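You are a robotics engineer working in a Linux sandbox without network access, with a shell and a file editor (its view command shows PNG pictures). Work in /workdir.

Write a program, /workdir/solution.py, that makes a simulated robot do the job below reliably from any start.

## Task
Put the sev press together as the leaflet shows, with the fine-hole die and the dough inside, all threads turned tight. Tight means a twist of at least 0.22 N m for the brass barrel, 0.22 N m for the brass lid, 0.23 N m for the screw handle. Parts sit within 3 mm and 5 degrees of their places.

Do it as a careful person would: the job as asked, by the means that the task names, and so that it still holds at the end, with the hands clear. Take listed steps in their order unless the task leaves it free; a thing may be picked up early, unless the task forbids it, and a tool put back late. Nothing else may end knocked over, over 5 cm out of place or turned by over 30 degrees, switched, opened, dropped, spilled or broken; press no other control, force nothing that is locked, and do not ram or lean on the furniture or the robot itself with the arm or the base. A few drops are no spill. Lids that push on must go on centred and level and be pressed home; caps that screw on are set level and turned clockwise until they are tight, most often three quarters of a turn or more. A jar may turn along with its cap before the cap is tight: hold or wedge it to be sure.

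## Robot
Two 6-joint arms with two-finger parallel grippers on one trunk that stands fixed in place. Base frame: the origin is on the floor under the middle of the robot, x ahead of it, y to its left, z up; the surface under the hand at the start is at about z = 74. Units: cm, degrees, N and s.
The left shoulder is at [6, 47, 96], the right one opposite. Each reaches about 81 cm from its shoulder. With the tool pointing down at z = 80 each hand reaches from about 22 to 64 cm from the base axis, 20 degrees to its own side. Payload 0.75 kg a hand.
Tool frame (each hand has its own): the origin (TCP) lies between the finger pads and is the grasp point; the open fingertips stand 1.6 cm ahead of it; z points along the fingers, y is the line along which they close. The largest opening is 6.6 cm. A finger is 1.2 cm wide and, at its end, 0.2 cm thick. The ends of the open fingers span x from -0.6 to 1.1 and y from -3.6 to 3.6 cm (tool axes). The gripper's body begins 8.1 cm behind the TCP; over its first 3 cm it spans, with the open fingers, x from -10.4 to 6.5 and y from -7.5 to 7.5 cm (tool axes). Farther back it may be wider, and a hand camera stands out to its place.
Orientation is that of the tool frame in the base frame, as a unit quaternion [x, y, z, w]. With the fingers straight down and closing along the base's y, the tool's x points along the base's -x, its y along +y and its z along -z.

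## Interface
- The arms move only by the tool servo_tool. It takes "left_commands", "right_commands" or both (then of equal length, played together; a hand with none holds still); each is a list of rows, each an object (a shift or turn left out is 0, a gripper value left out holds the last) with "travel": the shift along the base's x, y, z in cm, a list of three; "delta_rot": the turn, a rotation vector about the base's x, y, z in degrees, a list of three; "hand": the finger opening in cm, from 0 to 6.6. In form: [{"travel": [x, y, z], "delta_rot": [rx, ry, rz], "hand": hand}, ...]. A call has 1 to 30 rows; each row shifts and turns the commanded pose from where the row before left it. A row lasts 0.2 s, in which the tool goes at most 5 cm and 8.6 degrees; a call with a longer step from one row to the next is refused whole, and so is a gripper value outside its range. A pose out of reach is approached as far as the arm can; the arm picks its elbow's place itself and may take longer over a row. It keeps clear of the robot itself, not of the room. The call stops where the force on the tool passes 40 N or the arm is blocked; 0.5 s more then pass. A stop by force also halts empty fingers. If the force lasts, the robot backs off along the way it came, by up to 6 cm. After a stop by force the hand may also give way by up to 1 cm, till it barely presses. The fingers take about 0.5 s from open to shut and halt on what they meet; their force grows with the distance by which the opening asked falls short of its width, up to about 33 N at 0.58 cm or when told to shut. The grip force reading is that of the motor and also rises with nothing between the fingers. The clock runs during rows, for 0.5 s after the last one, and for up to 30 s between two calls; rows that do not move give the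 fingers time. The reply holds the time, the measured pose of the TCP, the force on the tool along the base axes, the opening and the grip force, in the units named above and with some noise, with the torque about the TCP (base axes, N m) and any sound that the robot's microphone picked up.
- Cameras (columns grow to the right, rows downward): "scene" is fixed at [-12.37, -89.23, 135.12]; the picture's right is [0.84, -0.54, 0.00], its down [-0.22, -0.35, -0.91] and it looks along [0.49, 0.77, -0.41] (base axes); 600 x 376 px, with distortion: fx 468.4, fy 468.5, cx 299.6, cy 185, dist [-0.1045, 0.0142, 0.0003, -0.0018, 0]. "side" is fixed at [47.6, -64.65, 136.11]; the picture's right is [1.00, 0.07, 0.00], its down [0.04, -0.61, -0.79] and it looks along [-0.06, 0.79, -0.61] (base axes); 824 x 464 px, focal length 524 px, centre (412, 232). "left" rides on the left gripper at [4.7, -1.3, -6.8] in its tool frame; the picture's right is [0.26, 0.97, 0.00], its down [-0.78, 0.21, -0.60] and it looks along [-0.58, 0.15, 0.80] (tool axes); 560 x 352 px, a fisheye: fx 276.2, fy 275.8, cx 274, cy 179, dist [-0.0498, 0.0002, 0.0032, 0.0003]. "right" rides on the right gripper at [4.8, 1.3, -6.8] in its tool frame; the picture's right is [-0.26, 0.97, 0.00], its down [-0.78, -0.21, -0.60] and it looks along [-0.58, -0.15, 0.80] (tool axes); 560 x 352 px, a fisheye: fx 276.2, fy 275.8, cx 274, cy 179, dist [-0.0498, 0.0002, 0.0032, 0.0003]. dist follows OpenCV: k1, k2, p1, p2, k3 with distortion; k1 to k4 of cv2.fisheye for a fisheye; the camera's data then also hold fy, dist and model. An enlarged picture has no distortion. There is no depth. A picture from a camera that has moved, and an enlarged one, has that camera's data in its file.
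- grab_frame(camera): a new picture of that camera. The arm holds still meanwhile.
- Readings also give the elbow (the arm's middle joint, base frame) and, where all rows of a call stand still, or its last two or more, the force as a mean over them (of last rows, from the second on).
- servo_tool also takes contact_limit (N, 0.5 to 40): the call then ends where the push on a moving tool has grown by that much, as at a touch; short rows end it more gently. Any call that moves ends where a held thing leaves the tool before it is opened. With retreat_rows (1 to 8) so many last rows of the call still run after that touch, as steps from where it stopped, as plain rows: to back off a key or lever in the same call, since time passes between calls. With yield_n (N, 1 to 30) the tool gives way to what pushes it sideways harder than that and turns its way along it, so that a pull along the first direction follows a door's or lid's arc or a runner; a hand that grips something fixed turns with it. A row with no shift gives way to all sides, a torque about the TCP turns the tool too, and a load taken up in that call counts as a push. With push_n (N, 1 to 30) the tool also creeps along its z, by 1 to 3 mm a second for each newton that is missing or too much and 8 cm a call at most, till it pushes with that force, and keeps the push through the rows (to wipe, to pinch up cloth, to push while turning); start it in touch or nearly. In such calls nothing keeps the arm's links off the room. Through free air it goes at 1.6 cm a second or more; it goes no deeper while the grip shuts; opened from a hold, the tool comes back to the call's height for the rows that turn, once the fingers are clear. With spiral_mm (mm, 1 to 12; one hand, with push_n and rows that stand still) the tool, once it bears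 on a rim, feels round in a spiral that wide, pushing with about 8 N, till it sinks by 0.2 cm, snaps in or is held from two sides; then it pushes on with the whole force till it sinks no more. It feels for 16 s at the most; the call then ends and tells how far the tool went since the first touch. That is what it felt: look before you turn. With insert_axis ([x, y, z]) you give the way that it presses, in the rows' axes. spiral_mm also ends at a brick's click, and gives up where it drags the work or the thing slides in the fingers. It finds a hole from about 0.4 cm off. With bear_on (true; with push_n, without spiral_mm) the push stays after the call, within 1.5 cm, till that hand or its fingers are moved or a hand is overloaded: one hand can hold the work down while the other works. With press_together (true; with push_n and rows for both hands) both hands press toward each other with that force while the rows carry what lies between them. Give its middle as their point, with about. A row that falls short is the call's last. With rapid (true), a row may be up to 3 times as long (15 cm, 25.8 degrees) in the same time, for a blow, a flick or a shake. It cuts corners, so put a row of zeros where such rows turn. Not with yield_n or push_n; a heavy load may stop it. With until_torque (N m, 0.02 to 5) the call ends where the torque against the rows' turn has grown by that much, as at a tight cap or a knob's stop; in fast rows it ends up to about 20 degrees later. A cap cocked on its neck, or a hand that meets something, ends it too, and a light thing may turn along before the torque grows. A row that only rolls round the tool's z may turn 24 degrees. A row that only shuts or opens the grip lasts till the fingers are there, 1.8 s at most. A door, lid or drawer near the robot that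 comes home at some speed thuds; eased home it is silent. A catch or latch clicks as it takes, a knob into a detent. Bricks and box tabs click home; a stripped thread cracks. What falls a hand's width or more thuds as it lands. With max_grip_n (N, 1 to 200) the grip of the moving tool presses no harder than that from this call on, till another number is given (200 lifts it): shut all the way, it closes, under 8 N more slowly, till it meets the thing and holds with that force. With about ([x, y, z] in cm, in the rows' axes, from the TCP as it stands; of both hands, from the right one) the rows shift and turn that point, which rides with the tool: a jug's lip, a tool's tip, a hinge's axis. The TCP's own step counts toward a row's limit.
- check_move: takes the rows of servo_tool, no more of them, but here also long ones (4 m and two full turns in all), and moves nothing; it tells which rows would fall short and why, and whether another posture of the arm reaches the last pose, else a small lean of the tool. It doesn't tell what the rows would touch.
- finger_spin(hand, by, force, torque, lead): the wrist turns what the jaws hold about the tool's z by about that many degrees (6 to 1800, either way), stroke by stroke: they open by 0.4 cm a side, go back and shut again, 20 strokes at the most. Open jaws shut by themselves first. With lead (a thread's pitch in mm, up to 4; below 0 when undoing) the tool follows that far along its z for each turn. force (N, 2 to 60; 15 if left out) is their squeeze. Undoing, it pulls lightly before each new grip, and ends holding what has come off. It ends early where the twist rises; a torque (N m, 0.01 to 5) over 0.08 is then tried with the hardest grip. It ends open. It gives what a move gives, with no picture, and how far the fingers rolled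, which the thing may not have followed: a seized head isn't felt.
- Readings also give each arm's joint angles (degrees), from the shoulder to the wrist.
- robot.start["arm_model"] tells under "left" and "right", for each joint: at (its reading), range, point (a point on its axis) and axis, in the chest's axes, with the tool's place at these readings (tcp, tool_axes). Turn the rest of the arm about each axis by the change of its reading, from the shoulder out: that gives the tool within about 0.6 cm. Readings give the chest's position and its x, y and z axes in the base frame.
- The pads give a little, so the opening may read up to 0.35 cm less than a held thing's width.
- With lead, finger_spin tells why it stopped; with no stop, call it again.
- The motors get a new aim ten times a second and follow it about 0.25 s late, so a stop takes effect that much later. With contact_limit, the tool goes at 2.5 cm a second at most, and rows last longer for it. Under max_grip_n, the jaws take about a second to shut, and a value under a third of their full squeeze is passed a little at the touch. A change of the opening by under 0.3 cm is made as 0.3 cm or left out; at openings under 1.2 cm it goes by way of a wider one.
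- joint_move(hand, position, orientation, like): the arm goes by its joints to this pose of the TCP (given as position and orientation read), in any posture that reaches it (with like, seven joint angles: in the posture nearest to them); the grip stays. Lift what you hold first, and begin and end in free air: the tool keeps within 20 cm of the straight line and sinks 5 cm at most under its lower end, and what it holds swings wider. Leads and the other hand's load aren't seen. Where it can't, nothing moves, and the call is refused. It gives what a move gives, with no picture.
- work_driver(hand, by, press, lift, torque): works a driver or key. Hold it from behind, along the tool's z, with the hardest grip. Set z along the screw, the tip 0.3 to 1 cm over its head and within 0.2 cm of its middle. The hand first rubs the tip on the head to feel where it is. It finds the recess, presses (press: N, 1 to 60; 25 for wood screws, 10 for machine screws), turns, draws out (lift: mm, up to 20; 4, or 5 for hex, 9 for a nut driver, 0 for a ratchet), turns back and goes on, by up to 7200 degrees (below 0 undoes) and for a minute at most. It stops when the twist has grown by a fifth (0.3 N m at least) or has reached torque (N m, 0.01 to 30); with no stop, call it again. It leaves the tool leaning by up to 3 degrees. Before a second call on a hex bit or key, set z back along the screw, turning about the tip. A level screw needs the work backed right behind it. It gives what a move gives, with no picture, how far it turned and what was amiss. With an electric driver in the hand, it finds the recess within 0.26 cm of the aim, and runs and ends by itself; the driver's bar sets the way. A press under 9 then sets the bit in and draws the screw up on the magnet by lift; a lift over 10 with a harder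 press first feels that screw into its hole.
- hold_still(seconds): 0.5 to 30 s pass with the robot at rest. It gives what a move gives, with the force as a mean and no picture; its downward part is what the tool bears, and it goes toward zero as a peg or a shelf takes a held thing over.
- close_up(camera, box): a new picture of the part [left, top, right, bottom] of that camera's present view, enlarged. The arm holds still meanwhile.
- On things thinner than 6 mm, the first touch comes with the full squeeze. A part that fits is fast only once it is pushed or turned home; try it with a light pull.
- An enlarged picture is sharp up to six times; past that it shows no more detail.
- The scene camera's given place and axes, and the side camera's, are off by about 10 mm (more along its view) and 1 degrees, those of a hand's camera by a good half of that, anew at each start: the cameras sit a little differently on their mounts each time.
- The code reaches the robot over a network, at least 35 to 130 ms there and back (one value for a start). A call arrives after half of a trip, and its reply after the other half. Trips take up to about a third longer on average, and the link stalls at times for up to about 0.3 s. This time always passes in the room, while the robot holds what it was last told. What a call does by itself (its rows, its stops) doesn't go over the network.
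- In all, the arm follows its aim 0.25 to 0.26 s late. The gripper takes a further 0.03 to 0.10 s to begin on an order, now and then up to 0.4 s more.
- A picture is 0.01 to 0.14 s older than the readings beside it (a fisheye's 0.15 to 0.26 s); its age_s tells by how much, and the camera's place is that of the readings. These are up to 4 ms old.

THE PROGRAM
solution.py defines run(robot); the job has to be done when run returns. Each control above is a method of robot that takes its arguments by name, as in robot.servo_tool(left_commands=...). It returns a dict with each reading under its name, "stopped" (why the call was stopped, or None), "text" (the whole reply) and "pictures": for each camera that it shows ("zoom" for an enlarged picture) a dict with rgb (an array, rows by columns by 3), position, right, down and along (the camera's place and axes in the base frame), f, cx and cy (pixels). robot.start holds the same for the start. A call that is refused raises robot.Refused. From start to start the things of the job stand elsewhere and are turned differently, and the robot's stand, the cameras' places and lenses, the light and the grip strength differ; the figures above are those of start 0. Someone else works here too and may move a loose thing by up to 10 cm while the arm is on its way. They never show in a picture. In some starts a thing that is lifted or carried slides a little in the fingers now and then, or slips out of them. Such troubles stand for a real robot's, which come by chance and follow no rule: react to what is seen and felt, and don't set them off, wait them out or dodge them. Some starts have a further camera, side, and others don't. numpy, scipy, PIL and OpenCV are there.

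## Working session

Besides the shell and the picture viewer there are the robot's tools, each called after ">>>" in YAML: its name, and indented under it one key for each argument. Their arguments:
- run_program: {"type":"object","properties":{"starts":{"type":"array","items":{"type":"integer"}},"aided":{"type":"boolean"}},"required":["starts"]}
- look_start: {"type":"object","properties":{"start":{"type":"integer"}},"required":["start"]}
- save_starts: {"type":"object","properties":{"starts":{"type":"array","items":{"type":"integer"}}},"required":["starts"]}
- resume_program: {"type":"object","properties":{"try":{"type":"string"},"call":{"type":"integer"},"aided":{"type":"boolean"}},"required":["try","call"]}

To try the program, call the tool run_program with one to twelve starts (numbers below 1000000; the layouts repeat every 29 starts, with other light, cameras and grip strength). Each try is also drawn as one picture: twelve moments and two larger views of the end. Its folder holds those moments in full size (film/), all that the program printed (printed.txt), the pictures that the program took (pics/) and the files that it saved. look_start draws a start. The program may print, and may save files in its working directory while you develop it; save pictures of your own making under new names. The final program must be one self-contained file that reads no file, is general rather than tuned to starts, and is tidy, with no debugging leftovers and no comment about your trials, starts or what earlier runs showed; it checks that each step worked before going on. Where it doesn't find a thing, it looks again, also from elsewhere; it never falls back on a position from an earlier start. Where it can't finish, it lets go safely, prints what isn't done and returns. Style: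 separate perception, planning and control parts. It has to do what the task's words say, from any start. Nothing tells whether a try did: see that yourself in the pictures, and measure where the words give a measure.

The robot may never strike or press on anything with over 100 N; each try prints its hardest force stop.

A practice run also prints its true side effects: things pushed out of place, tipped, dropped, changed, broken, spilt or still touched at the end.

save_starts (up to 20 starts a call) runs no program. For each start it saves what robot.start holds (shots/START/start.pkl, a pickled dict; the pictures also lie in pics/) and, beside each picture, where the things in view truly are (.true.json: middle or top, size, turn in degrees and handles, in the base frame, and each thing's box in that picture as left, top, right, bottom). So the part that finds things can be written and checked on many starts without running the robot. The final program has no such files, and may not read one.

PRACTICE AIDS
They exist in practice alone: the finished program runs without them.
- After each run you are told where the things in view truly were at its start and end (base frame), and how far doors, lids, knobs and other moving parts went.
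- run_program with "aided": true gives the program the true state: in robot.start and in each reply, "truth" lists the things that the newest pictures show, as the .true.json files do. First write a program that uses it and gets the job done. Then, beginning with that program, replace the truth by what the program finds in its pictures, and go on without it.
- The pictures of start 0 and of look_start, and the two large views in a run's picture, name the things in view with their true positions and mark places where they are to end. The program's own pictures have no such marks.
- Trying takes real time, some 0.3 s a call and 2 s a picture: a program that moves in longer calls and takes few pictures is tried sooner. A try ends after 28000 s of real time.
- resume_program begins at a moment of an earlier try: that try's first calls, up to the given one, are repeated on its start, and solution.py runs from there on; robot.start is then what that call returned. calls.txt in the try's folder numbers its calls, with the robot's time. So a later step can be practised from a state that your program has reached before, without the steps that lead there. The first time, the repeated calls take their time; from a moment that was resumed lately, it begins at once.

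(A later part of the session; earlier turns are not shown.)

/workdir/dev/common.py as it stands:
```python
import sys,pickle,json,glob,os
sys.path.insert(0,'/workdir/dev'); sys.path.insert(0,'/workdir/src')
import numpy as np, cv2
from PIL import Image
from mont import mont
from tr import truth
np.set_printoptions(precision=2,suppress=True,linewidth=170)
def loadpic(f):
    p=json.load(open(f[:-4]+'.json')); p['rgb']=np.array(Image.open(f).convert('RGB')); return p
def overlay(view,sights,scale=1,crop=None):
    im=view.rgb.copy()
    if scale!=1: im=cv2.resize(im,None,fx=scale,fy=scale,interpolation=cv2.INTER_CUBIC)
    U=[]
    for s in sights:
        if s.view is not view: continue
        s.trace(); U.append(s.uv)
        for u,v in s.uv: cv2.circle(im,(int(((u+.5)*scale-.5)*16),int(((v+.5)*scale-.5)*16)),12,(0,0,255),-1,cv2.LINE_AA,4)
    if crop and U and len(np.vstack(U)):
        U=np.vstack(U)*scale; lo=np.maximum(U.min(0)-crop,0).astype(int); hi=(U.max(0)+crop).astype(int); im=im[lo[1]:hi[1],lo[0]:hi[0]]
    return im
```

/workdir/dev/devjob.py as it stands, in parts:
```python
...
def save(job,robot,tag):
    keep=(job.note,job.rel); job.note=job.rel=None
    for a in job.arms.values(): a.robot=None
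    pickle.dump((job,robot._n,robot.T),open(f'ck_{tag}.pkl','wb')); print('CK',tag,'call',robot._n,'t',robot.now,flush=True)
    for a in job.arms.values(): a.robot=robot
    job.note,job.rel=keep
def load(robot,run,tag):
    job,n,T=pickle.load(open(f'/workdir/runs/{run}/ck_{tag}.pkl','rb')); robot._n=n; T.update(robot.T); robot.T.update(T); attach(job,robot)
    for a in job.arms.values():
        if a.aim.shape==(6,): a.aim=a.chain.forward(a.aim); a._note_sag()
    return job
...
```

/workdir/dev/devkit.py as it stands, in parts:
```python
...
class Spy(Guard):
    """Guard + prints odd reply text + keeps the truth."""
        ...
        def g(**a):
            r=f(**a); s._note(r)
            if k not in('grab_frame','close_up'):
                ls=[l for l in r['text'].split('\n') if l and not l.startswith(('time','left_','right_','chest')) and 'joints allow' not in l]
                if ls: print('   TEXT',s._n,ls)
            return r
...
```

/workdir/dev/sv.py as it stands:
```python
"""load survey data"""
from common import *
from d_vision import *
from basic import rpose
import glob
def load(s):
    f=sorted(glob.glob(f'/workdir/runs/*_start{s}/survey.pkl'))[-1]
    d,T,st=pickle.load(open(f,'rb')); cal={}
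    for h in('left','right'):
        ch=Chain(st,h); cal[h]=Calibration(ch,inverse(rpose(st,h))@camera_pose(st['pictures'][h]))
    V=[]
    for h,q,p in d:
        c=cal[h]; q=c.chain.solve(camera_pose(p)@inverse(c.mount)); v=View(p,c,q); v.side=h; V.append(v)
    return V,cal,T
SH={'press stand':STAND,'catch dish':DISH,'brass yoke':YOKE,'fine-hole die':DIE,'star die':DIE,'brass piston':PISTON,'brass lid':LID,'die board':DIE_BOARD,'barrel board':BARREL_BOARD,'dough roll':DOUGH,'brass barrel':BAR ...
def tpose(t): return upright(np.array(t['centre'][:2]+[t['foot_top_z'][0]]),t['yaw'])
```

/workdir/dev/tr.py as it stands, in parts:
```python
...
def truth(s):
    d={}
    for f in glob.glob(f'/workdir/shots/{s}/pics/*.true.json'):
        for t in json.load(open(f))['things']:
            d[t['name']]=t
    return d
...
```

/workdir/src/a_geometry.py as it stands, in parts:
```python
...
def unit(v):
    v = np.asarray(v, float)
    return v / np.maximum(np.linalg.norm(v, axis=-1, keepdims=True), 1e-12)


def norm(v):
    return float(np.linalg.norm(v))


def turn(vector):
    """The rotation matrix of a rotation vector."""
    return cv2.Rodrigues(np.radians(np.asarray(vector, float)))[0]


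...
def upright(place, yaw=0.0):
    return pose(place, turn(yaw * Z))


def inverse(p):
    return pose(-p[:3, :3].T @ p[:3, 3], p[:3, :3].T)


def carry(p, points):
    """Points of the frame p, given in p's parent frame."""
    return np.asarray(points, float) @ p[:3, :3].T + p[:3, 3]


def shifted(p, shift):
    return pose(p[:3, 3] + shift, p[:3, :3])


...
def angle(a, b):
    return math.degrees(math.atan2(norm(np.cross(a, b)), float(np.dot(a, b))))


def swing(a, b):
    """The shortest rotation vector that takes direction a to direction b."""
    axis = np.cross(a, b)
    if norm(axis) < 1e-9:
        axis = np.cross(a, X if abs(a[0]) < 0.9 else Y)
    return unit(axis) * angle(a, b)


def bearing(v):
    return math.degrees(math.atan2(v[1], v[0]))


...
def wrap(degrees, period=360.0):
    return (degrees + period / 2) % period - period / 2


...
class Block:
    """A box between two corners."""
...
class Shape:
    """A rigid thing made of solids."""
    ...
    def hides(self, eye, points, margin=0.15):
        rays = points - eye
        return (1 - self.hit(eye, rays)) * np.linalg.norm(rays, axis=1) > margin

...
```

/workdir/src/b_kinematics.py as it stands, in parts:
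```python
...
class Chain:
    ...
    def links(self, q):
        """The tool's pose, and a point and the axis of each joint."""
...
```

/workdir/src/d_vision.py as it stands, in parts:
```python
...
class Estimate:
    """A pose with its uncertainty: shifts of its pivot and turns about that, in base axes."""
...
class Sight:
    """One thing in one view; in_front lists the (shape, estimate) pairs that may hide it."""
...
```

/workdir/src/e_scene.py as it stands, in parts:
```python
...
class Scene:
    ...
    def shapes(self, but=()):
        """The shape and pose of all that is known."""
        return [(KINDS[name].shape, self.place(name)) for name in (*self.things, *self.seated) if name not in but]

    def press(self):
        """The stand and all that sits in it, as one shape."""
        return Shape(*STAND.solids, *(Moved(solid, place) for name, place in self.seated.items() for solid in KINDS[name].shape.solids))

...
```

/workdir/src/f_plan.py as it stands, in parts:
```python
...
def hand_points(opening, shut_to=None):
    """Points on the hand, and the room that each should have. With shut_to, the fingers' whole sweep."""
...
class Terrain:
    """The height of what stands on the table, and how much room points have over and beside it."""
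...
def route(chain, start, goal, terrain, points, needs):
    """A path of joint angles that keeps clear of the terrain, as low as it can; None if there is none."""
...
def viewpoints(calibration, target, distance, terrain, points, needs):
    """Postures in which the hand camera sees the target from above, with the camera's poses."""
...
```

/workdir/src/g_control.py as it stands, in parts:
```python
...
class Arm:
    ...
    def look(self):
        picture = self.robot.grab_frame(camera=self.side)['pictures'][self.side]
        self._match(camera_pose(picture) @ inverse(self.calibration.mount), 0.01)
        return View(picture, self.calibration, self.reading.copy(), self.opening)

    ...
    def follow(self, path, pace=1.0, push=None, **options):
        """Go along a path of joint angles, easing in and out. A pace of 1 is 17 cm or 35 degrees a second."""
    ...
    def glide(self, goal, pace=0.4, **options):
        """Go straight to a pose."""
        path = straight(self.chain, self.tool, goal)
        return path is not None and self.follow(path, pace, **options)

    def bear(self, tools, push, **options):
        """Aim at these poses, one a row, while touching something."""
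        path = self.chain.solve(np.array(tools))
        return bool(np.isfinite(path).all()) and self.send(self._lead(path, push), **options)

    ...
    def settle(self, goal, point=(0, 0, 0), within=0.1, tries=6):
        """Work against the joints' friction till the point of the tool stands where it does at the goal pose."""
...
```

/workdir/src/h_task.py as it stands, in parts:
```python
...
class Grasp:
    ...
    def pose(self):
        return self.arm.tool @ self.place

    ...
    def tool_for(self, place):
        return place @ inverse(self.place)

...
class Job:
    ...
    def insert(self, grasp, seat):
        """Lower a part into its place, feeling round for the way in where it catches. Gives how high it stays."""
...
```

```bash
cd /workdir; cat src/h_task.py dev/devjob.py dev/devkit.py solution.py
```

```text
from g_control import *  # DEV

# ======================================================================================
# The job: survey the table, then bring each part to the press in the leaflet's order.
# ======================================================================================

# Where each hand looks at first: the offset from the stand (ahead, to its own side), the distance,
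# the lean of the view (outward, sideways) and the roll of the wrist.
SURVEY = ((0, 0, 30, 25, 0, 0), (0, 0, 28, 20, 20, 100), (-12, 12, 28, 5, 0, 140), (0, 25, 30, 0, 0, 60),
          (-8, 40, 28, 0, 0, 0), (14, 38, 30, 25, 0, -40), (12, 18, 28, 25, 0, -90), (0, 25, 28, -20, 0, -150),
          (0, 0, 28, 20, -20, -100), (0, 0, 38, 45, 0, -20))
SIDES = {'left': 1, 'right': -1}
TWIST = 0.35   # N m at which a thread counts as tight


class GiveUp(Exception):
    """The job can't go on."""


class Mishap(Exception):
    """A step went wrong; it can be tried again after another look."""


class Grasp:
    """A part in a hand. place is its pose in the tool's frame."""

    def __init__(self, arm, name, hold):
        self.arm, self.name, self.hold, self.part = arm, name, hold, PARTS[name]
        self.place, self.width = inverse(hold.tool), arm.opening

    @property
    def pose(self):
        return self.arm.tool @ self.place

    @property
    def foot(self):
        return self.place[:3, 3]

    def tool_for(self, place):
        return place @ inverse(self.place)

    def outline(self):
        """Points on the hand and the part, and the room that each should have."""
        points, needs = hand_points(self.hold.width)
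        skin = carry(self.place, KINDS[self.name].shape.skin)
        return np.vstack([points, skin]), np.r_[needs, np.full(len(skin), 0.2)]

    def confirm(self):
        if self.arm.opening < self.width - min(0.35, 0.5 * self.width):
            raise Mishap(f'the {self.name} left the fingers')


class Job:
    def __init__(self, robot):
        self.arms = {side: Arm(robot, side) for side in SIDES}
        self.scene = Scene()
        self.active = None
        self.note = lambda *a, **k: None  # DEV

    # ---------------------------------------------------------------------------- moving about

    def travel(self, arm, q, terrain, outline=None, pace=1.0):
        """Take an arm to a posture, over all that is in the way. The other arm makes room first."""
        if self.active not in (None, arm):
            self.park(self.active, terrain)
        self.active = arm
        path = route(arm.chain, arm.q, q, terrain, *(outline or hand_points(OPEN))) if np.isfinite(q).all() else None
        if path is None or not arm.follow(path, pace):
            raise Mishap(f'the {arm.side} arm found no way')

    def park(self, arm, terrain):
        self.active = None
        self.travel(arm, arm.chain.solve(pose((28, 47 * SIDES[arm.side], 104), DOWN)), terrain)
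        self.active = None

    def view_of(self, arm, target, distance, terrain, lean=15, aside=0, roll=None):
        """Look at a point from about this direction; gives the view, or None if the arm can't."""
        q, eyes = viewpoints(arm.calibration, target, distance, terrain, *hand_points(OPEN))
        if not len(q):
            return None
        out = unit((target - arm.chain.shoulder) * [1, 1, 0])
        ray = turn(lean * np.cross(out, Z) + aside * SIDES[arm.side] * out) @ -Z
        off = np.degrees(np.arccos(np.clip(unit(target - eyes[:, :3, 3]) @ ray, -1, 1)))
        cost = off / 15 + np.abs(q[:, 5] - (arm.q[5] if roll is None else roll)) / 30
        try:
            self.travel(arm, q[cost.argmin()], terrain)
        except Mishap:
            return None
        return arm.look()

    # ---------------------------------------------------------------------------- looking

    def spot_stand(self):
        """The rough place of the stand, from high over the near part of the table."""
        bare = Terrain([])
        self.park(self.arms['right'], bare)
        for side, place in (('left', (33, 12, 104)), ('left', (36, 25, 104)), ('right', (33, -12, 104)), ('right', (36, -25, 104))):
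            arm = self.arms[side]
            self.travel(arm, arm.chain.solve(pose(place, DOWN)), bare)
            ground = square((47, 0), (25, 40))
            found = Evidence([arm.look()], ground, np.full(ground.shape[:2], TABLE), (0.9,)).candidates(KINDS['stand'], 1)
            if found and found[0][0] > 0.3:
                return found[0][1][:3, 3] + 1.2 * Z
        raise GiveUp('the stand was not found')

    def survey(self):
        """Learn the arms' errors and find all things."""
        for _ in range(3):
            stand = self.spot_stand()
            terrain = Terrain([(Shape(Block((-25, -60, 0), (20, 60, 8))), upright((*stand[:2], TABLE))),
                               (Shape(Block((0, -30, 0), (3, 30, 33))), pose((stand[0] + 14, stand[1], TABLE), turn(33 * Y)))])
            views = [self.view_of(self.arms[side], stand + (ahead, out * sign, 0), distance, terrain, *how)
                     for side, sign in SIDES.items() for ahead, out, distance, *how in SURVEY]
            views = [view for view in views if view]
            if self.scene.calibrate(views, stand):
                self.scene.find([*PARTS, 'star die'], views, self.scene.place('stand')[:3, 3], (26, 58))
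                return
        raise GiveUp('the stand was not seen well enough')

    # ---------------------------------------------------------------------------- taking and leaving

    def take(self, name, move):
        """Grip a loose part and lift it. Gives the grasp."""
        arm, hold, scene = self.arms[move.side], move.hold, self.scene
        terrain = Terrain(scene.shapes())
        tool = inverse(scene.place(name)) @ move.tool
        back = pose(-5 * Z)
        self.travel(arm, arm.chain.solve(scene.place(name) @ tool @ back), terrain)
        arm.grip(hold.opening)
        for gap in (2.0, 0.0):
            view = arm.look()
            self.note('before check', name=name)  # DEV
            if not scene.check(name, view) and gap:
                raise Mishap(f'the {name} is not where it was')
            self.note('check', name=name, view=view, score=scene.scores[name])  # DEV
            goal = scene.place(name) @ tool @ pose(-gap * Z)
            arm.glide(goal, 0.3)
            arm.settle(goal, hold.pinch, 0.12 if gap else 0.08)
        self.note('at grip', miss=carry(inverse(goal), carry(arm.tool, hold.pinch)) - hold.pinch)  # DEV
        arm.grip(0, PARTS[name].force)
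        grasp = Grasp(arm, name, hold)
        self.note('gripped', opening=arm.opening, width=hold.width)  # DEV
        if not -0.6 < arm.opening - hold.width < 0.4:
            raise Mishap(f'the {name} is not in the fingers')
        arm.glide(shifted(arm.tool, 3 * Z), 0.3)
        grasp.confirm()
        del scene.things[name]
        self.sight_grasp(grasp, arm.look())
        return grasp

    def sight_grasp(self, grasp, view):
        grasp.place, score = self.scene.sight_held(grasp.name, view, grasp.place, [0.2, 0.08, 0.25, 1.5, 4, 1.5])
        self.note('held', grasp=grasp, view=view, score=score)  # DEV

    def release(self, grasp):
        arm = grasp.arm
        arm.relax()
        arm.grip(grasp.hold.opening)
        arm.glide(arm.tool @ pose(-5 * Z), 0.3)

    def line_up(self, grasp):
        """Bring a held part to just over its place in the press. Gives the pose that it has in that place."""
        arm, part, scene = grasp.arm, grasp.part, self.scene
        terrain = Terrain(scene.shapes())
        cost, tools = seatings(arm.chain, part, scene.place('stand'), terrain)
        aimed = inverse(scene.place('stand')) @ tools[part.holds.index(grasp.hold)] @ inverse(grasp.hold.tool)
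        seat = upright(part.seat * Z, bearing(aimed[:3, 0]))

        def tool_over(height):
            return grasp.tool_for(shifted(scene.place('stand') @ seat, height * Z))

        self.travel(arm, arm.chain.solve(tool_over(part.clear + 1.8)), terrain, grasp.outline(), 0.7)
        for height in (part.clear + 1.8, part.entry + 0.9, part.entry + 0.55):
            grasp.confirm()
            arm.glide(tool_over(height), 0.2)
            arm.settle(tool_over(height), grasp.foot, 0.1)
            view = arm.look()
            self.sight_grasp(grasp, view)
            score = scene.sight_press(view, (KINDS[grasp.name].shape, Estimate(grasp.pose)))
            self.note('press', grasp=grasp, view=view, score=score)  # DEV
        miss = arm.settle(tool_over(part.entry + 0.5), grasp.foot, 0.06)
        self.note('lined up', grasp=grasp, miss=miss)  # DEV
        return seat

    def insert(self, grasp, seat):
        """Lower a part into its place, feeling round for the way in where it catches. Gives how high it stays."""
        arm, part = grasp.arm, grasp.part
        place = self.scene.place('stand') @ seat

        def height():
            return grasp.pose[2, 3] - place[2, 3]

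        steps = np.arange(height(), part.release - 0.3, -0.3)
        arm.bear([grasp.tool_for(shifted(place, step * Z)) for step in steps], ((0, 0, 0), grasp.foot))
        self.note('lowered', grasp=grasp, height=height())  # DEV
        for radius in (0.25, 0.45):
            if height() < part.release + 0.2:
                break
            angles = np.arange(1, 19) * 40
            ring = [radius * min(1, a / 120, (720 - a) / 120) * heading(a) for a in angles]
            low = max(height() - 0.5, part.release - 0.3)
            arm.bear([grasp.tool_for(shifted(place, offset + low * Z)) for offset in ring], (-1.5 * Z, grasp.foot))
            self.note('wiggled', grasp=grasp, height=height())  # DEV
        return height()

    # ---------------------------------------------------------------------------- threads

    def stroke(self, grasp, arc):
        """Turn a held part clockwise by the arc at most. Gives how far it went, and whether it stopped hard."""
        arm, axis = grasp.arm, self.scene.place('stand')[:3, 3]
        arm.relax()
        start = arm.tool
        angles = np.linspace(0, arc, int(arc / 7) + 2)[1:]
        tools = [shifted(turned(start, -a * Z, axis), -a / 360 * 0.15 * Z) for a in angles]
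        free = arm.bear(tools, (-2 * Z, grasp.foot), rest=0, until_torque=TWIST)
        went = wrap(-turn_vector(arm.tool @ inverse(start))[2] - arc / 2) + arc / 2
        self.note('stroke', arc=arc, went=went, free=free, M=arm.torque, F=arm.force, h=grasp.pose[2, 3] - TABLE)  # DEV
        return went, not free
"""dev harness round the Job: truth notes, checkpoints"""
from devkit import *
from h_task import *
from common import overlay
from PIL import Image
import glob,os
N={'stand':'press stand','die board':'die board','barrel board':'barrel board','dish':'catch dish','yoke':'brass yoke','die':'fine-hole die','barrel':'brass barrel','dough':'dough roll','piston':'brass piston','lid':'brass lid','handle':'screw handle','star die':'star die'}
def fmt(v): return f'{v:.2f}' if isinstance(v,(float,np.floating)) else str(v)
def attach(job,robot,pics=True):
    for a in job.arms.values(): a.robot=robot
    def rel(name):
        t,S=robot.T.get(N[name]),robot.T.get('press stand')
        if not t or not S: return None
        return np.array(t['centre'])-[*S['centre'][:2],74],t
    def note(tag,name=None,grasp=None,view=None,**k):
        if tag=='before check': return
        sc=job.scene; o=f'{robot._n} {tag} '+' '.join(f'{a}={fmt(b)}' for a,b in k.items())
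        name=name or (grasp.name if grasp else None)
        if name:
            p=grasp.pose if grasp else sc.place(name); r=rel(name); H=np.ptp(KINDS[name].shape.corners[:,2])
            mine=carry(p,H/2*Z)-sc.place('stand')[:3,3]; o+=f' {name} at {mine} tilt {angle(p[:3,2],Z):.1f}'
            if r and view is not None:
                o+=f" | err {mine-r[0]} truetilt {r[1]['tilt']}"
                if name=='yoke': o+=f" yawerr {wrap(bearing(p[:3,0])-bearing(sc.place('stand')[:3,0])-r[1]['yaw']+robot.T['press stand']['yaw'],180):.1f}"
            if grasp and tag=='held':
                d=grasp.place@grasp.hold.tool; o+=f' inhand {carry(d,grasp.hold.pinch)-grasp.hold.pinch} {turn_vector(d)}'
            if view is not None and pics and tag!='held':
                S=[Sight(view,KINDS[name].shape,Estimate(p))]
                if tag!='check': S.append(Sight(view,sc.press(),Estimate(sc.place('stand')),[(KINDS[name].shape,Estimate(p))]))
                Image.fromarray(overlay(view,S,2)).save(f'ov{robot._n:04d}_{tag}_{name}.jpg',quality=90)
        print(o,flush=True)
    job.note=note; job.rel=rel
def save(job,robot,tag):
    keep=(job.note,job.rel); job.note=job.rel=None
    for a in job.arms.values(): a.robot=None
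    pickle.dump((job,robot._n,robot.T),open(f'ck_{tag}.pkl','wb')); print('CK',tag,'call',robot._n,'t',robot.now,flush=True)
    for a in job.arms.values(): a.robot=robot
    job.note,job.rel=keep
def load(robot,run,tag):
    job,n,T=pickle.load(open(f'/workdir/runs/{run}/ck_{tag}.pkl','rb')); robot._n=n; T.update(robot.T); robot.T.update(T); attach(job,robot)
    for a in job.arms.values():
        if a.aim.shape==(6,): a.aim=a.chain.forward(a.aim); a._note_sag()
    return job
def true_rel(job,robot,arm,name):
    arm.look(); r=job.rel(name); print('   TRUE',name,r[0],'tilt',r[1]['tilt'],'yaw',r[1]['yaw'],'z',r[1]['foot_top_z'],'stand',robot.T['press stand']['centre'],robot.T['press stand']['yaw'],flush=True)
import sys,pickle,time
sys.path.insert(0,'/workdir/src'); sys.path.insert(0,'/workdir/dev')
from watchdog import Guard
import numpy as np
np.set_printoptions(precision=2,suppress=True,linewidth=170)
class Spy(Guard):
    """Guard + prints odd reply text + keeps the truth."""
    def __init__(s,robot,**k):
        Guard.__init__(s,robot,**k); s.T={}; s._note(robot.start); s.now=0
    def _note(s,r):
        for t in r.get('truth',[]) or []: s.T[t['name']]=t
        s.now=r.get('time',getattr(s,'__dict__').get('now',0))
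    def __getattr__(s,k):
        f=Guard.__getattr__(s,k)
        if k in('start','Refused'): return f
        def g(**a):
            r=f(**a); s._note(r)
            if k not in('grab_frame','close_up'):
                ls=[l for l in r['text'].split('\n') if l and not l.startswith(('time','left_','right_','chest')) and 'joints allow' not in l]
                if ls: print('   TEXT',s._n,ls)
            return r
        return g
import sys; sys.path.insert(0,'/workdir/dev')
from devjob import *
def run(robot):
    robot=Spy(robot,total=1500); job=load(robot,'026_start24','over'); sc=job.scene; name='handle'; g=job.g; arm=g.arm
    job.sight_grasp(g,arm.look()); seat=job.line_up(g); job.seat=seat; save(job,robot,'lined')
    def rep(t):
        arm.look(); r=job.rel(name)
        print(t,'M',arm.torque,'F',arm.force,'| true',r[0].round(1),r[1]['tilt'],r[1]['yaw'],r[1]['foot_top_z'],'lid',robot.T['brass lid']['yaw'],flush=True)
    rep('start'); job.note=lambda *a,**k: None
    print(job.insert(g,job.seat)); rep('in')
    arm.bear([arm.tool],(-3*Z,g.foot)); rep('pressed')
    for k in range(2): print(job.stroke(g,25)); rep('turn')
    save(job,robot,'turned'); job.release(g); rep('released'); save(job,robot,'in')
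```

```bash
cd /workdir; ls runs/027_start24 runs/027_start24/pics | head -60; cat runs/027_start24/printed.txt; cat dev/leaf.py; ls *.png *.jpg /tmp/*.png 2>/dev/null | head -40
```

```text
runs/027_start24:
calls.txt
ck_in.pkl
ck_lined.pkl
ck_turned.pkl
film
film.png
ov0639_press_handle.jpg
ov0642_press_handle.jpg
ov0644_press_handle.jpg
pics
printed.txt
solution.py

runs/027_start24/pics:
692_right.json
692_right.png
693_right.json
693_right.png
701_right.json
701_right.png
704_right.json
704_right.png
706_right.json
706_right.png
707_right.json
707_right.png
712_right.json
712_right.png
714_right.json
714_right.png
717_right.json
717_right.png
720_right.json
720_right.png
724_right.json
724_right.png
631 held score=0.60 handle at [-0.01  0.14 23.12] tilt 4.8 | err [0.29 0.04 0.02] truetilt 6 inhand [0.08 0.05 0.06] [ 1.01 -4.72 -1.65]
639 held score=0.61 handle at [-0.06  0.03 22.85] tilt 2.1 | err [-0.06  0.23 -0.05] truetilt 3 inhand [0.18 0.09 0.13] [ 3.47 -2.52 -2.45]
639 press score=0.65 handle at [-0.31  0.11 22.84] tilt 2.1 | err [-0.31  0.31 -0.06] truetilt 3
642 held score=0.74 handle at [-0.17 -0.05 21.93] tilt 0.0 | err [-0.37  0.25 -0.07] truetilt 4 inhand [0.18 0.07 0.13] [ 4.06 -2.56 -2.31]
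642 press score=0.62 handle at [-0.16  0.02 21.95] tilt 0.0 | err [-0.36  0.32 -0.05] truetilt 4
644 held score=0.76 handle at [-0.03  0.07 21.64] tilt 0.6 | err [-0.33  0.37 -0.06] truetilt 4 inhand [0.18 0.06 0.12] [ 4.34 -2.64 -2.26]
644 press score=0.62 handle at [-0.03  0.02 21.63] tilt 0.6 | err [-0.33  0.32 -0.07] truetilt 4
644 lined up miss=0.02 handle at [-0.03  0.02 21.63] tilt 0.6
CK lined call 644 t 852.6
start M [-0.06  0.06  0.02] F [ 9.4  6.3 -2. ] | true [ 0.3 -0.3 21.7] 4 -121.0 [91.6, 99.8] lid 67.0
1.7645594826598625
in M [ 0.1  -0.03  0.06] F [0.3 0.3 0.9] | true [ 0.1 -0.3 21.1] 6 -116.0 [91.0, 99.2] lid 67.0
pressed M [0.03 0.13 0.02] F [8.1 5.9 2.7] | true [ 0.  -0.4 21.1] 7 -116.0 [91.1, 99.2] lid 67.0
(np.float64(24.36788719253542), False)
turn M [-0.05  0.02  0.01] F [5.  4.6 0.4] | true [-0.3 -0.5 21.1] 8 -141.0 [91.1, 99.2] lid 67.0
(np.float64(24.6773475710109), False)
turn M [-0.05  0.   -0.02] F [ 4.8  3.6 -1.3] | true [-0.7 -0.8 21.1] 11 -166.0 [91.0, 99.2] lid 67.0
CK turned call 657 t 868.8
   TEXT 659 ['heard: thud']
released M [-0.02 -0.07 -0.06] F [ 4.1  3.  -1.7] | true [-14.6  19.4   1.2] 90 -173.0 [73.1, 77.2] lid 67.0
CK in call 661 t 872.5
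from sv import *
def plate(lean,L,x0=-9.65):
    return Shape(Block((-21,0,0),(21,.3,L),'grey')),pose((0,x0,0),turn(-lean*X))
for s in(29,44):
    V,cal,T,W=pickle.load(open(f'/tmp/cal{s}.pkl','rb')); sh=W[0][1].pose[:3,3]-tpose(T['press stand'])[:3,3]
    for v in V: v.eye=Estimate(v.eye.pose)
    P=shifted(tpose(T['leaflet']),sh)
    for lean,L in((27,29.7),(31,31),(35,32.3),(35,31)):
        shp,loc=plate(lean,L); e=Estimate(P@loc,[.7,.7,.3,2,2,1]); ss=[Sight(v,shp,e) for v in V]; fit(ss,12)
        r=inverse(P)@e.pose; print(s,lean,L,r[:3,3],turn_vector(r),round(agreement(ss),2))
mont([overlay(v,ss) for v in V if v.side=='left'][:3:2]+[overlay(v,ss) for v in V if v.side=='right'][-1:],'/tmp/m.png',3,.8)
/tmp/c22.png
/tmp/c4.png
/tmp/c6.png
/tmp/e29.png
/tmp/e44.png
/tmp/e48.png
/tmp/g_barrel.png
/tmp/g_bboard.png
/tmp/g_die.png
/tmp/g_dish.png
/tmp/g_dough.png
/tmp/g_handle.png
/tmp/g_lid.png
/tmp/g_piston.png
/tmp/g_stand.png
/tmp/g_yoke.png
/tmp/m.png
/tmp/m1.png
/tmp/m2.png
```

```bash
cd /workdir; cat > dev/hl.py <<'E'
from tr import *
import numpy as np
for s in range(29):
    T=truth(s)
    h=T.get('screw handle'); S=T['press stand']; b=T.get('brass barrel'); B=T.get('barrel board')
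    f=lambda t: None if not t else (np.round(t['centre'],1).tolist(),t['yaw'],t['tilt'])
    print(s,'stand',np.round(S['centre'][:2],0),S['yaw'],'handle',f(h),'barrel',f(b),'board',f(B))
print(h)
E
cat dev/tr.py; cd dev; python3 hl.py
```

```text
import json,glob,sys
def truth(s):
    d={}
    for f in glob.glob(f'/workdir/shots/{s}/pics/*.true.json'):
        for t in json.load(open(f))['things']:
            d[t['name']]=t
    return d
if __name__=='__main__':
    names=sorted(truth(0))
    for n in names:
        print(n)
        for s in range(29):
            t=truth(s).get(n)
            if t: print('  ',s,t['centre'],t['size'],t['yaw'],t['tilt'],t['foot_top_z'], {k:v for k,v in t.items() if k not in('centre','size','yaw','tilt','foot_top_z','name','box')} or '')
            else: print('  ',s,None)
0 stand [46. 12.] -67.0 handle ([58.7, -13.8, 74.9], -16.0, 83) barrel ([53.1, -23.4, 77.5], 10.0, 85) board ([42.5, -12.0, 76.1], -90.0, 0)
1 stand [51. -6.] -95.0 handle ([33.9, -15.3, 75.2], 41.0, 90) barrel ([56.3, -23.8, 78.0], 31.0, 94) board ([47.5, -32.0, 76.1], -90.0, 0)
2 stand [40. -1.] -84.0 handle ([42.4, -14.3, 76.0], -173.0, 83) barrel ([48.4, -35.0, 78.0], -2.0, 94) board ([37.5, -27.0, 76.1], -90.0, 0)
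3 stand [48.  8.] -90.0 handle ([36.2, 7.7, 75.2], -18.0, 90) barrel ([31.7, -2.4, 77.0], 172.0, 93) board ([47.5, -17.0, 76.1], -90.0, 0)
4 stand [49.  5.] -83.0 handle ([35.1, -9.0, 75.2], -94.0, 90) barrel ([58.0, -35.8, 77.0], -73.0, 93) board ([47.5, -22.0, 76.1], -90.0, 0)
5 stand [43. -5.] -84.0 handle ([32.8, -7.7, 75.2], -136.0, 90) barrel ([50.6, -28.9, 78.0], -109.0, 93) board ([42.5, -32.7, 76.1], -92.0, 0)
6 stand [44. 10.] -111.0 handle ([26.1, -12.4, 75.0], 145.0, 83) barrel ([42.6, -31.7, 77.0], -21.0, 93) board ([42.5, -17.0, 76.1], -90.0, 0)
7 stand [39.  6.] -84.0 handle ([50.2, -16.5, 76.2], -120.0, 90) barrel ([60.2, -31.3, 77.0], 0.0, 93) board ([37.5, -22.0, 76.1], -90.0, 0)
8 stand [47. 12.] -121.0 handle ([29.1, -19.7, 75.5], -119.0, 95) barrel ([63.3, -14.0, 77.0], 7.0, 93) board ([42.1, -12.4, 76.1], -91.0, 0)
9 stand [41. -3.] -101.0 handle ([22.7, -19.0, 75.0], 7.0, 82) barrel ([57.0, -47.9, 77.0], 102.0, 93) board ([37.5, -27.0, 76.1], -90.0, 0)
10 stand [46. 12.] -90.0 handle ([40.6, -6.6, 76.2], -54.0, 90) barrel ([56.8, -11.9, 78.0], 166.0, 93) board ([47.5, -12.0, 76.1], -90.0, 0)
11 stand [38.  6.] -89.0 handle ([51.9, -19.5, 76.2], -56.0, 90) barrel ([50.6, 0.9, 77.0], 75.0, 93) board ([37.5, -17.0, 76.1], -90.0, 0)
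12 stand [44.  0.] -83.0 handle ([30.4, -33.6, 75.6], -74.0, 97) barrel ([50.5, -14.4, 77.0], 102.0, 93) board ([42.5, -27.0, 76.1], -90.0, 0)
13 stand [48. -1.] -89.0 handle ([45.5, -40.8, 75.2], 16.0, 90) barrel ([58.7, -21.2, 78.0], -113.0, 93) board ([47.5, -27.0, 76.1], -90.0, 0)
14 stand [45. -8.] -86.0 handle ([31.2, -12.7, 75.2], 65.0, 90) barrel ([52.4, -41.3, 77.8], -147.0, 90) board ([42.5, -32.0, 76.1], -90.0, 0)
15 stand [50. 14.] -89.0 handle ([33.9, -19.5, 75.5], -162.0, 91) barrel ([34.8, 9.1, 77.0], -179.0, 93) board ([47.2, -12.3, 76.1], -87.0, 0)
16 stand [38.  8.] -90.0 handle ([26.5, -7.7, 75.5], 162.0, 95) barrel ([52.5, -21.6, 77.5], -100.0, 85) board ([37.5, -17.0, 76.1], -90.0, 0)
17 stand [35.  5.] -87.0 handle ([27.1, 7.4, 75.5], -74.0, 95) barrel ([49.7, -14.5, 77.7], -58.0, 90) board ([37.5, -17.0, 76.1], -90.0, 0)
18 stand [36.  7.] -83.0 handle ([27.2, -24.3, 76.2], -105.0, 90) barrel ([50.7, -29.9, 77.0], -124.0, 93) board ([37.3, -17.4, 76.1], -88.0, 0)
19 stand [56. -0.] -87.0 handle ([40.2, 3.0, 75.2], -24.0, 90) barrel ([50.4, -35.4, 77.6], -87.0, 101) board ([51.8, -22.8, 76.1], -89.0, 0)
20 stand [40. 14.] -99.0 handle ([30.4, -3.3, 75.6], -145.0, 96) barrel ([55.9, -16.0, 77.0], -114.0, 93) board ([37.5, -12.0, 76.1], -90.0, 0)
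21 stand [52. -3.] -102.0 handle ([34.8, 3.3, 75.2], -6.0, 90) barrel ([58.1, -21.4, 78.0], 15.0, 94) board ([47.5, -27.0, 76.1], -90.0, 0)
22 stand [38. 11.] -84.0 handle ([28.4, 2.7, 75.2], -104.0, 90) barrel ([49.7, -28.6, 77.0], 113.0, 93) board ([37.5, -17.0, 76.1], -90.0, 0)
23 stand [43.  1.] -98.0 handle ([40.1, -34.8, 75.2], 37.0, 90) barrel ([48.5, -44.0, 77.0], 54.0, 93) board ([42.8, -22.2, 76.1], -93.0, 0)
24 stand [36. -5.] -71.0 handle ([25.9, -27.9, 76.2], 120.0, 90) barrel ([45.1, -32.9, 78.0], -139.0, 93) board ([37.2, -32.4, 76.1], -89.0, 0)
25 stand [41.  2.] -106.0 handle ([50.9, -1.1, 75.2], 44.0, 90) barrel ([55.3, -25.5, 77.8], 125.0, 90) board ([42.5, -22.0, 76.1], -90.0, 0)
26 stand [57.  1.] -96.0 handle ([42.4, -15.8, 76.2], -81.0, 90) barrel ([37.0, -28.4, 77.0], -160.0, 93) board ([52.5, -22.0, 76.1], -90.0, 0)
27 stand [44. -2.] -91.0 handle ([31.7, -13.6, 75.2], 110.0, 90) barrel ([57.5, -38.2, 77.0], -69.0, 93) board ([42.3, -27.1, 76.1], -91.0, 0)
28 stand [40. -3.] -102.0 handle ([25.1, -27.3, 75.1], 103.0, 89) barrel ([36.6, -40.6, 77.5], -139.0, 100) board ([42.1, -27.4, 76.1], -94.0, 0)
{'name': 'screw handle', 'centre': [25.1, -27.3, 75.1], 'size': [10.0, 2.4, 7.8], 'yaw': 103.0, 'tilt': 89, 'foot_top_z': [73.2, 77.0], 'box': [19, -86, 116, 7]}
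```

```bash
cd /workdir; ls /tmp/*.png /tmp/*.jpg | tr '\n' ' '; ls runs | tr '\n' ' '; ls runs/001*/pics runs/002*/pics | head -30; cat dev/mont.py dev/common.py dev/plan2.py dev/sv.py
```

```text
/tmp/c22.png /tmp/c4.png /tmp/c6.png /tmp/e29.png /tmp/e44.png /tmp/e48.png /tmp/g_barrel.png /tmp/g_bboard.png /tmp/g_die.png /tmp/g_dish.png /tmp/g_dough.png /tmp/g_handle.png /tmp/g_lid.png /tmp/g_piston.png /tmp/g_stand.png /tmp/g_yoke.png /tmp/m.png /tmp/m1.png /tmp/m2.png 002_start1 004_start0 005_start9 006_start0 007_start1 007_start2 007_start4 008_start22 008_start4 008_start6 009_start13 010_start13 011_start2 012_start2 012_start24 013_start2 013_start24 014_start24 015_start29 015_start32 015_start43 015_start44 015_start48 015_start55 016_start24 016_start26 017_start24 018_start24 019_start24 020_start24 021_start24 022_start24 023_start24 024_start24 025_start24 026_start24 027_start24 runs/002_start1/pics:
000_left.json
000_left.png
000_right.json
000_right.png
000_scene.json
000_scene.png
000_side.json
000_side.png
import sys
from PIL import Image, ImageDraw
def mont(files,out,cols=3,scale=1.0,labels=None):
    ims=[Image.open(f).convert('RGB') if isinstance(f,str) else Image.fromarray(f) for f in files]
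    w=max(i.width for i in ims); h=max(i.height for i in ims)
    w=int(w*scale);h=int(h*scale)
    rows=(len(ims)+cols-1)//cols
    M=Image.new('RGB',(cols*w,rows*h))
    for k,i in enumerate(ims):
        i=i.resize((int(i.width*scale),int(i.height*scale)),Image.LANCZOS)
        ImageDraw.Draw(i).text((3,3),labels[k] if labels else (files[k][-30:] if isinstance(files[k],str) else str(k)),fill=(255,0,255))
        M.paste(i,((k%cols)*w,(k//cols)*h))
    M.save(out)
if __name__=='__main__':
    mont(sys.argv[4:],sys.argv[1],int(sys.argv[2]),float(sys.argv[3]))
import sys,pickle,json,glob,os
sys.path.insert(0,'/workdir/dev'); sys.path.insert(0,'/workdir/src')
import numpy as np, cv2
from PIL import Image
from mont import mont
from tr import truth
np.set_printoptions(precision=2,suppress=True,linewidth=170)
def loadpic(f):
    p=json.load(open(f[:-4]+'.json')); p['rgb']=np.array(Image.open(f).convert('RGB')); return p
def overlay(view,sights,scale=1,crop=None):
    im=view.rgb.copy()
    if scale!=1: im=cv2.resize(im,None,fx=scale,fy=scale,interpolation=cv2.INTER_CUBIC)
    U=[]
    for s in sights:
        if s.view is not view: continue
        s.trace(); U.append(s.uv)
        for u,v in s.uv: cv2.circle(im,(int(((u+.5)*scale-.5)*16),int(((v+.5)*scale-.5)*16)),12,(0,0,255),-1,cv2.LINE_AA,4)
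    if crop and U and len(np.vstack(U)):
        U=np.vstack(U)*scale; lo=np.maximum(U.min(0)-crop,0).astype(int); hi=(U.max(0)+crop).astype(int); im=im[lo[1]:hi[1],lo[0]:hi[0]]
    return im
from plan1 import *
st=pickle.load(open('/workdir/shots/0/start.pkl','rb')); ch={h:Chain(st,h) for h in('left','right')}
for s in map(int,sys.argv[1:]):
    sc=true_scene(s); out=[]; t0=time.time()
    for n,part in PARTS.items():
        o=n[:3]
        for k in range(4):
            m=plan_move(ch,sc,n)
            if m is None: o+=' NONE'; break
            o+=f" {m.side[0]}{m.hold.tilt}"
            if m.spot is None: o+=f" {m.cost:.1f}"; break
            o+='>'+('U' if m.spot[2,2]>.9 else 'L'); sc.things[n]=Estimate(m.spot)
        if part.twists:
            T=Terrain(sc.shapes([n])); b=[]
            for h in ch:
                L,c,_=arcs(ch[h],part.twists,sc.place('stand')@pose(part.seat*Z),T); v=np.where(L>0,c+200/np.maximum(L,1),99)+[x.dislike for x in part.twists]
                i,j=np.unravel_index(v.argmin(),v.shape); b.append((v.min(),f" ({h[0]}{part.twists[j].tilt}:{L[i,j]:.0f})"))
            o+=min(b)[1]
        out.append(o); del sc.things[n]; sc.seated[n]=pose(part.seat*Z)
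    print(s,*out,round(time.time()-t0),sep='|',flush=True)
"""load survey data"""
from common import *
from d_vision import *
from basic import rpose
import glob
def load(s):
    f=sorted(glob.glob(f'/workdir/runs/*_start{s}/survey.pkl'))[-1]
    d,T,st=pickle.load(open(f,'rb')); cal={}
    for h in('left','right'):
        ch=Chain(st,h); cal[h]=Calibration(ch,inverse(rpose(st,h))@camera_pose(st['pictures'][h]))
    V=[]
    for h,q,p in d:
        c=cal[h]; q=c.chain.solve(camera_pose(p)@inverse(c.mount)); v=View(p,c,q); v.side=h; V.append(v)
    return V,cal,T
SH={'press stand':STAND,'catch dish':DISH,'brass yoke':YOKE,'fine-hole die':DIE,'star die':DIE,'brass piston':PISTON,'brass lid':LID,'die board':DIE_BOARD,'barrel board':BARREL_BOARD,'dough roll':DOUGH,'brass barrel':BARREL,'screw handle':HANDLE}
def tpose(t): return upright(np.array(t['centre'][:2]+[t['foot_top_z'][0]]),t['yaw'])ls: cannot access '/tmp/*.jpg': No such file or directory
ls: cannot access 'runs/001*/pics': No such file or directory
```

```bash
cd /workdir; ls runs/004_start0 runs/004_start0/pics runs/005_start9/pics runs/006_start0/pics | tr '\n' ' ' | cut -c1-2500; ls *.png dev/*.png 2>/dev/null
```

```text
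runs/004_start0: calls.txt film film.png pics printed.txt solution.py  runs/004_start0/pics: 000_left.json 000_left.png 000_right.json 000_right.png 000_scene.json 000_scene.png 000_side.json 000_side.png 001_zoom.json 001_zoom.png 002_zoom.json 002_zoom.png 003_zoom.json 003_zoom.png 004_zoom.json 004_zoom.png 005_zoom.json 005_zoom.png 006_zoom.json 006_zoom.png 007_zoom.json 007_zoom.png 008_zoom.json 008_zoom.png  runs/005_start9/pics: 000_left.json 000_left.png 000_right.json 000_right.png 000_scene.json 000_scene.png 000_side.json 000_side.png 001_zoom.json 001_zoom.png 002_zoom.json 002_zoom.png 003_zoom.json 003_zoom.png 004_zoom.json 004_zoom.png 005_zoom.json 005_zoom.png 006_zoom.json 006_zoom.png 007_zoom.json 007_zoom.png  runs/006_start0/pics: 000_left.json 000_left.png 000_right.json 000_right.png 000_scene.json 000_scene.png 000_side.json 000_side.png 070_right.json 070_right.png 072_right.json 072_right.png 074_right.json 074_right.png 076_right.json 076_right.png 078_right.json 078_right.png 
```

View /workdir/runs/027_start24/ov0644_press_handle.jpg

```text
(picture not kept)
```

```bash
cd /workdir; cat > solution.py <<'E'
import sys; sys.path.insert(0,'/workdir/dev')
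from devjob import *
HAND = Shape(Block((-3.5, -7.5, -12), (3.2, 7.5, -8.1)), Block((3.2, -2.8, -9), (6.5, 2.8, -6)), Block((-11.5, -2.8, -16), (-3.5, 2.8, -8.6)),
             Block((-3, -3, -23), (3, 3, -12)), Block((-2.9, -3.5, -8.1), (2.9, 3.5, -2.5)), Block((-1.3,-1.5,-2.5),(1.5,1.5,1.6)))
def arm_shapes(arm):
    tool,joints,_=arm.chain.links(arm.q)
    out=[(HAND,tool)]
    for a,b in ((joints[1],joints[2]),(joints[2],joints[3])):
        out.append((Shape(Block((-4.5,-4.5,-3),(4.5,4.5,norm(b-a)+3))),pose(a,turn(swing(Z,unit(b-a))))))
    return out
def witness(job,g,target,avoid=None):
    arm=job.arms['left' if g.arm.side=='right' else 'right']
    terrain=Terrain(job.scene.shapes()+arm_shapes(g.arm)+[(KINDS[g.name].shape,g.pose)])
    q,eyes=viewpoints(arm.calibration,target,22,terrain,*hand_points(OPEN))
    eye=eyes[:,:3,3]; ray=unit(eye-target); lean=np.degrees(np.arccos(ray[:,2]))
    back=inverse(g.arm.tool)
    hidden=np.array([HAND.hides(carry(back,e),carry(back,target+np.array([(0,0,0),(0,0,1),(0,0,-2)]))).any() for e in eye])
    cost=np.abs(q-arm.q).max(1)/60+np.abs(lean-55)/10+100*hidden
    if avoid is not None: cost+=np.maximum(0,70-np.array([abs(wrap(bearing(r)-avoid)) for r in ray]))/10
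    for i in np.argsort(cost)[:6]:
        path=route(arm.chain,arm.q,q[i],terrain,*hand_points(OPEN))
        print('witness',len(q),cost[i],lean[i],bearing(ray[i]),q[i],path is not None)
        if path is not None and arm.follow(path): return arm.look(),bearing(ray[i])
def joint(job,robot,g,own,others,tag):
    sc=job.scene; kind=KINDS[g.name]
    stand=Estimate(sc.place('stand'),[.3,.3,.1,.15,.15,1.5],8*Z); stand.guess=upright((*stand.pose[:2,3],TABLE),bearing(stand.pose[:3,0]))
    held=Estimate(g.pose,[.3]*3+[4]*3,3.5*Z); press=sc.press()
    for v in others: v.eye=Estimate(v.eye.pose,[.3]*3+[.4]*3)
    S=[s for v in [own]+others for s in (Sight(v,press,stand,[(kind.shape,held)]),Sight(v,kind.shape,held,[(press,stand)]))]
    fit(S,10)
    sc.things['stand']=stand; g.place=inverse(own.tool)@held.pose
    rel=inverse(stand.pose)@held.pose; r=job.rel(g.name)
    print(tag,'agree',[round(s.agreement,2) for s in S],[len(s.points) for s in S],'eye off',[v.eye.offset for v in others])
    print('  tip',g.pose[:3,3]-carry(stand.pose,17.2*Z),'axis',g.pose[:3,2],'tilt',angle(g.pose[:3,2],Z),'centre',carry(g.pose,3.9*Z)-stand.pose[:3,3],'true',r[0],r[1]['tilt'],'sd',np.sqrt(np.diag(held.covariance)))
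    for k,v in enumerate([own]+others): Image.fromarray(overlay(v,S,3,60)).save(f'{tag}{k}.jpg',quality=90)
def run(robot):
    robot=Spy(robot,total=1500); job=load(robot,'027_start24','lined'); sc=job.scene; name='handle'; g=job.g; arm=g.arm; seat=job.seat
    def rep(t):
        arm.look(); r=job.rel(name)
        print(t,'M',arm.torque,'F',arm.force,'| true',r[0].round(1),r[1]['tilt'],r[1]['yaw'],r[1]['foot_top_z'],'lid',robot.T['brass lid']['yaw'],flush=True)
    target=carry(sc.place('stand'),17.5*Z)
    v1,b=witness(job,g,target); v2,b2=witness(job,g,target,b)
    joint(job,robot,g,arm.look(),[v1,v2],'a')
    other=job.arms['left']
    for k in range(2):
        goal=g.tool_for(shifted(sc.place('stand')@seat,2.15*Z))
        arm.glide(goal,0.15); print(arm.settle(goal,g.foot,0.05))
        joint(job,robot,g,arm.look(),[other.look()],'bc'[k])
    save(job,robot,'lined')
    job.note=lambda *a,**k: None
    place=sc.place('stand')@seat
    for h in (1.5,1.0,0.5,0.2,0):
        arm.bear([g.tool_for(shifted(place,h*Z))],((0,0,0),g.foot)); print(h,'h',g.pose[2,3]-place[2,3]); rep('down')
    joint(job,robot,g,arm.look(),[other.look()],'d')
    save(job,robot,'down')
E
```

```text
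(no output)
```

>>> resume_program:
  try: "027_start24"
  call: 644
  aided: true

```text
start 24: the program ran to its end; ended at 874 s after 29 calls; force stops 0; side effects: press screw is still touched; picture: runs/028_start24/film.png
truly, at the start (base frame, cm): press stand middle [36.4, -5.0, 77.2], turned -71.0 degrees; catch dish middle [38.8, 22.6, 76.3], turned -90.0 degrees; brass yoke middle [50.3, 19.1, 76.2], turned -90.0 degrees; fine-hole die middle [23.2, 27.0, 75.4], turned -13.0 degrees; dough roll middle [45.7, -43.9, 76.8], turned 26.0 degrees; brass piston middle [36.6, -27.4, 76.7], turned -89.0 degrees; brass barrel middle [45.1, -32.9, 78.0], turned -139.0 degrees; brass lid middle [36.1, -36.9, 77.0], turned -89.0 degrees; screw handle middle [25.9, -27.9, 76.2], turned 120.0 degrees; barrel board middle [37.2, -32.4, 76.1], turned -89.0 degrees; star die middle [27.5, 15.0, 75.7], turned -90.0 degrees; napkin middle [35.6, -67.9, 75.5], its own corners [[38.2, -65.4, 74.0], [42.6, -71.4, 75.9], [37.0, -81.0, 74.1], [24.5, -58.9, 74.1]], 38% lying open; die board middle [39.3, 19.1, 74.5], turned -90.0 degrees
truly, at the end (base frame, cm): press stand middle [36.4, -5.0, 77.2], turned -71.0 degrees; catch dish middle [36.4, -4.9, 76.5], turned 105.0 degrees; brass yoke middle [36.4, -5.0, 79.6], turned -72.0 degrees; brass barrel middle [36.5, -5.0, 83.9], turned -142.0 degrees; brass lid middle [36.6, -4.9, 89.2], turned 67.0 degrees; screw handle middle [35.9, -4.6, 94.8], turned -113.0 degrees; die board middle [39.3, 19.1, 74.5], turned -90.0 degrees; star die middle [27.5, 15.0, 75.7], turned -90.0 degrees; leaflet middle [68.8, -10.4, 87.3], turned -90.0 degrees; barrel board middle [37.2, -32.4, 76.1], turned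 -89.0 degrees
witness 166 1.0836467446390659 58.00000000000003 119.99999999999999 [ 47.54   6.77 105.15  44.23  37.68 -15.42] True
witness 166 2.2773064493177446 58.00000000000002 59.99999999999999 [27.37 51.88 55.53 77.02 96.33 39.55] True
a agree [0.6, 0.73, 0.56, 0.5, 0.59, 0.61] [147, 89, 589, 66, 550, 47] eye off [array([-0.01, -0.07,  0.02, -0.05, -0.18,  0.1 ]), array([ 0.11, -0.13, -0.04, -0.05, -0.04,  0.07])]
  tip [ 0.22 -0.23  0.74] axis [-0.    0.02  1.  ] tilt 1.0782775711772863 centre [ 0.2  -0.16 21.84] true [ 0.3 -0.3 21.8] 4 sd [0.03 0.02 0.02 0.33 0.4  0.35]
0.01219250598399403
b agree [0.63, 0.66, 0.58, 0.61] [135, 99, 544, 42] eye off [array([ 0.08, -0.14, -0.04, -0.03, -0.13,  0.2 ])]
  tip [-0.12  0.    0.31] axis [0. 0. 1.] tilt 0.29911284061824 centre [-0.11  0.02 21.41] true [ 0.1 -0.1 21.3] 3 sd [0.03 0.03 0.02 0.36 0.49 0.35]
0.067756032629812
c agree [0.64, 0.8, 0.59, 0.57] [140, 80, 547, 47] eye off [array([ 0.06, -0.23, -0.12, -0.09, -0.04,  0.08])]
  tip [ 0.04 -0.02  0.28] axis [ 0. -0.  1.] tilt 0.0832009004733907 centre [ 0.04 -0.02 21.38] true [ 0.2 -0.2 21.3] 3 sd [0.03 0.03 0.02 0.36 0.46 0.36]
CK lined call 661 t 868.5
1.5 h 1.888249214146711
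down M [-0.15  0.11  0.09] F [4.8 1.  5. ] | true [ 0.1 -0.1 21.1] 4 -121.0 [91.1, 99.1] lid 67.0
1.0 h 1.870758728734657
down M [-0.13  0.1   0.07] F [5.  1.5 7.8] | true [ 0.  -0.1 21.1] 6 -119.0 [91.1, 99.1] lid 67.0
0.5 h 1.8134305388720406
down M [-0.1   0.11  0.08] F [3.5 2.  9.2] | true [-0.1  0.1 21. ] 9 -116.0 [90.9, 99.1] lid 67.0
0.2 h 1.7148577594988126
down M [-0.08  0.13  0.04] F [ 0.6  1.  10.1] | true [-0.3  0.2 21. ] 13 -115.0 [90.8, 99.1] lid 67.0
0 h 1.5453346595504627
down M [-0.07  0.11  0.06] F [-2.6 -0.2  9.8] | true [-0.5  0.4 20.9] 18 -113.0 [90.5, 99.2] lid 67.0
d agree [0.64, 0.21, 0.56, 0.27] [127, 137, 556, 41] eye off [array([-0.07, -0.17,  0.15,  0.07, -0.63,  0.06])]
  tip [-0.74  0.52 -0.39] axis [ 0.01 -0.01  1.  ] tilt 0.7532648218697924 centre [-0.68  0.5  20.71] true [-0.5  0.4 20.8] 18 sd [0.04 0.03 0.02 0.44 0.55 0.56]
CK down call 673 t 874.0
```

```bash
cd /workdir/runs/028_start24; python3 ../../dev/mont.py /tmp/m.png 3 0.8 a1.jpg a2.jpg c1.jpg; python3 -c "
from PIL import Image
for f in ('a0','a1','a2','c0','c1'): print(Image.open(f+'.jpg').size)"
```

```text
(1157, 1056)
(873, 765)
(532, 837)
(1157, 1053)
(520, 835)
```

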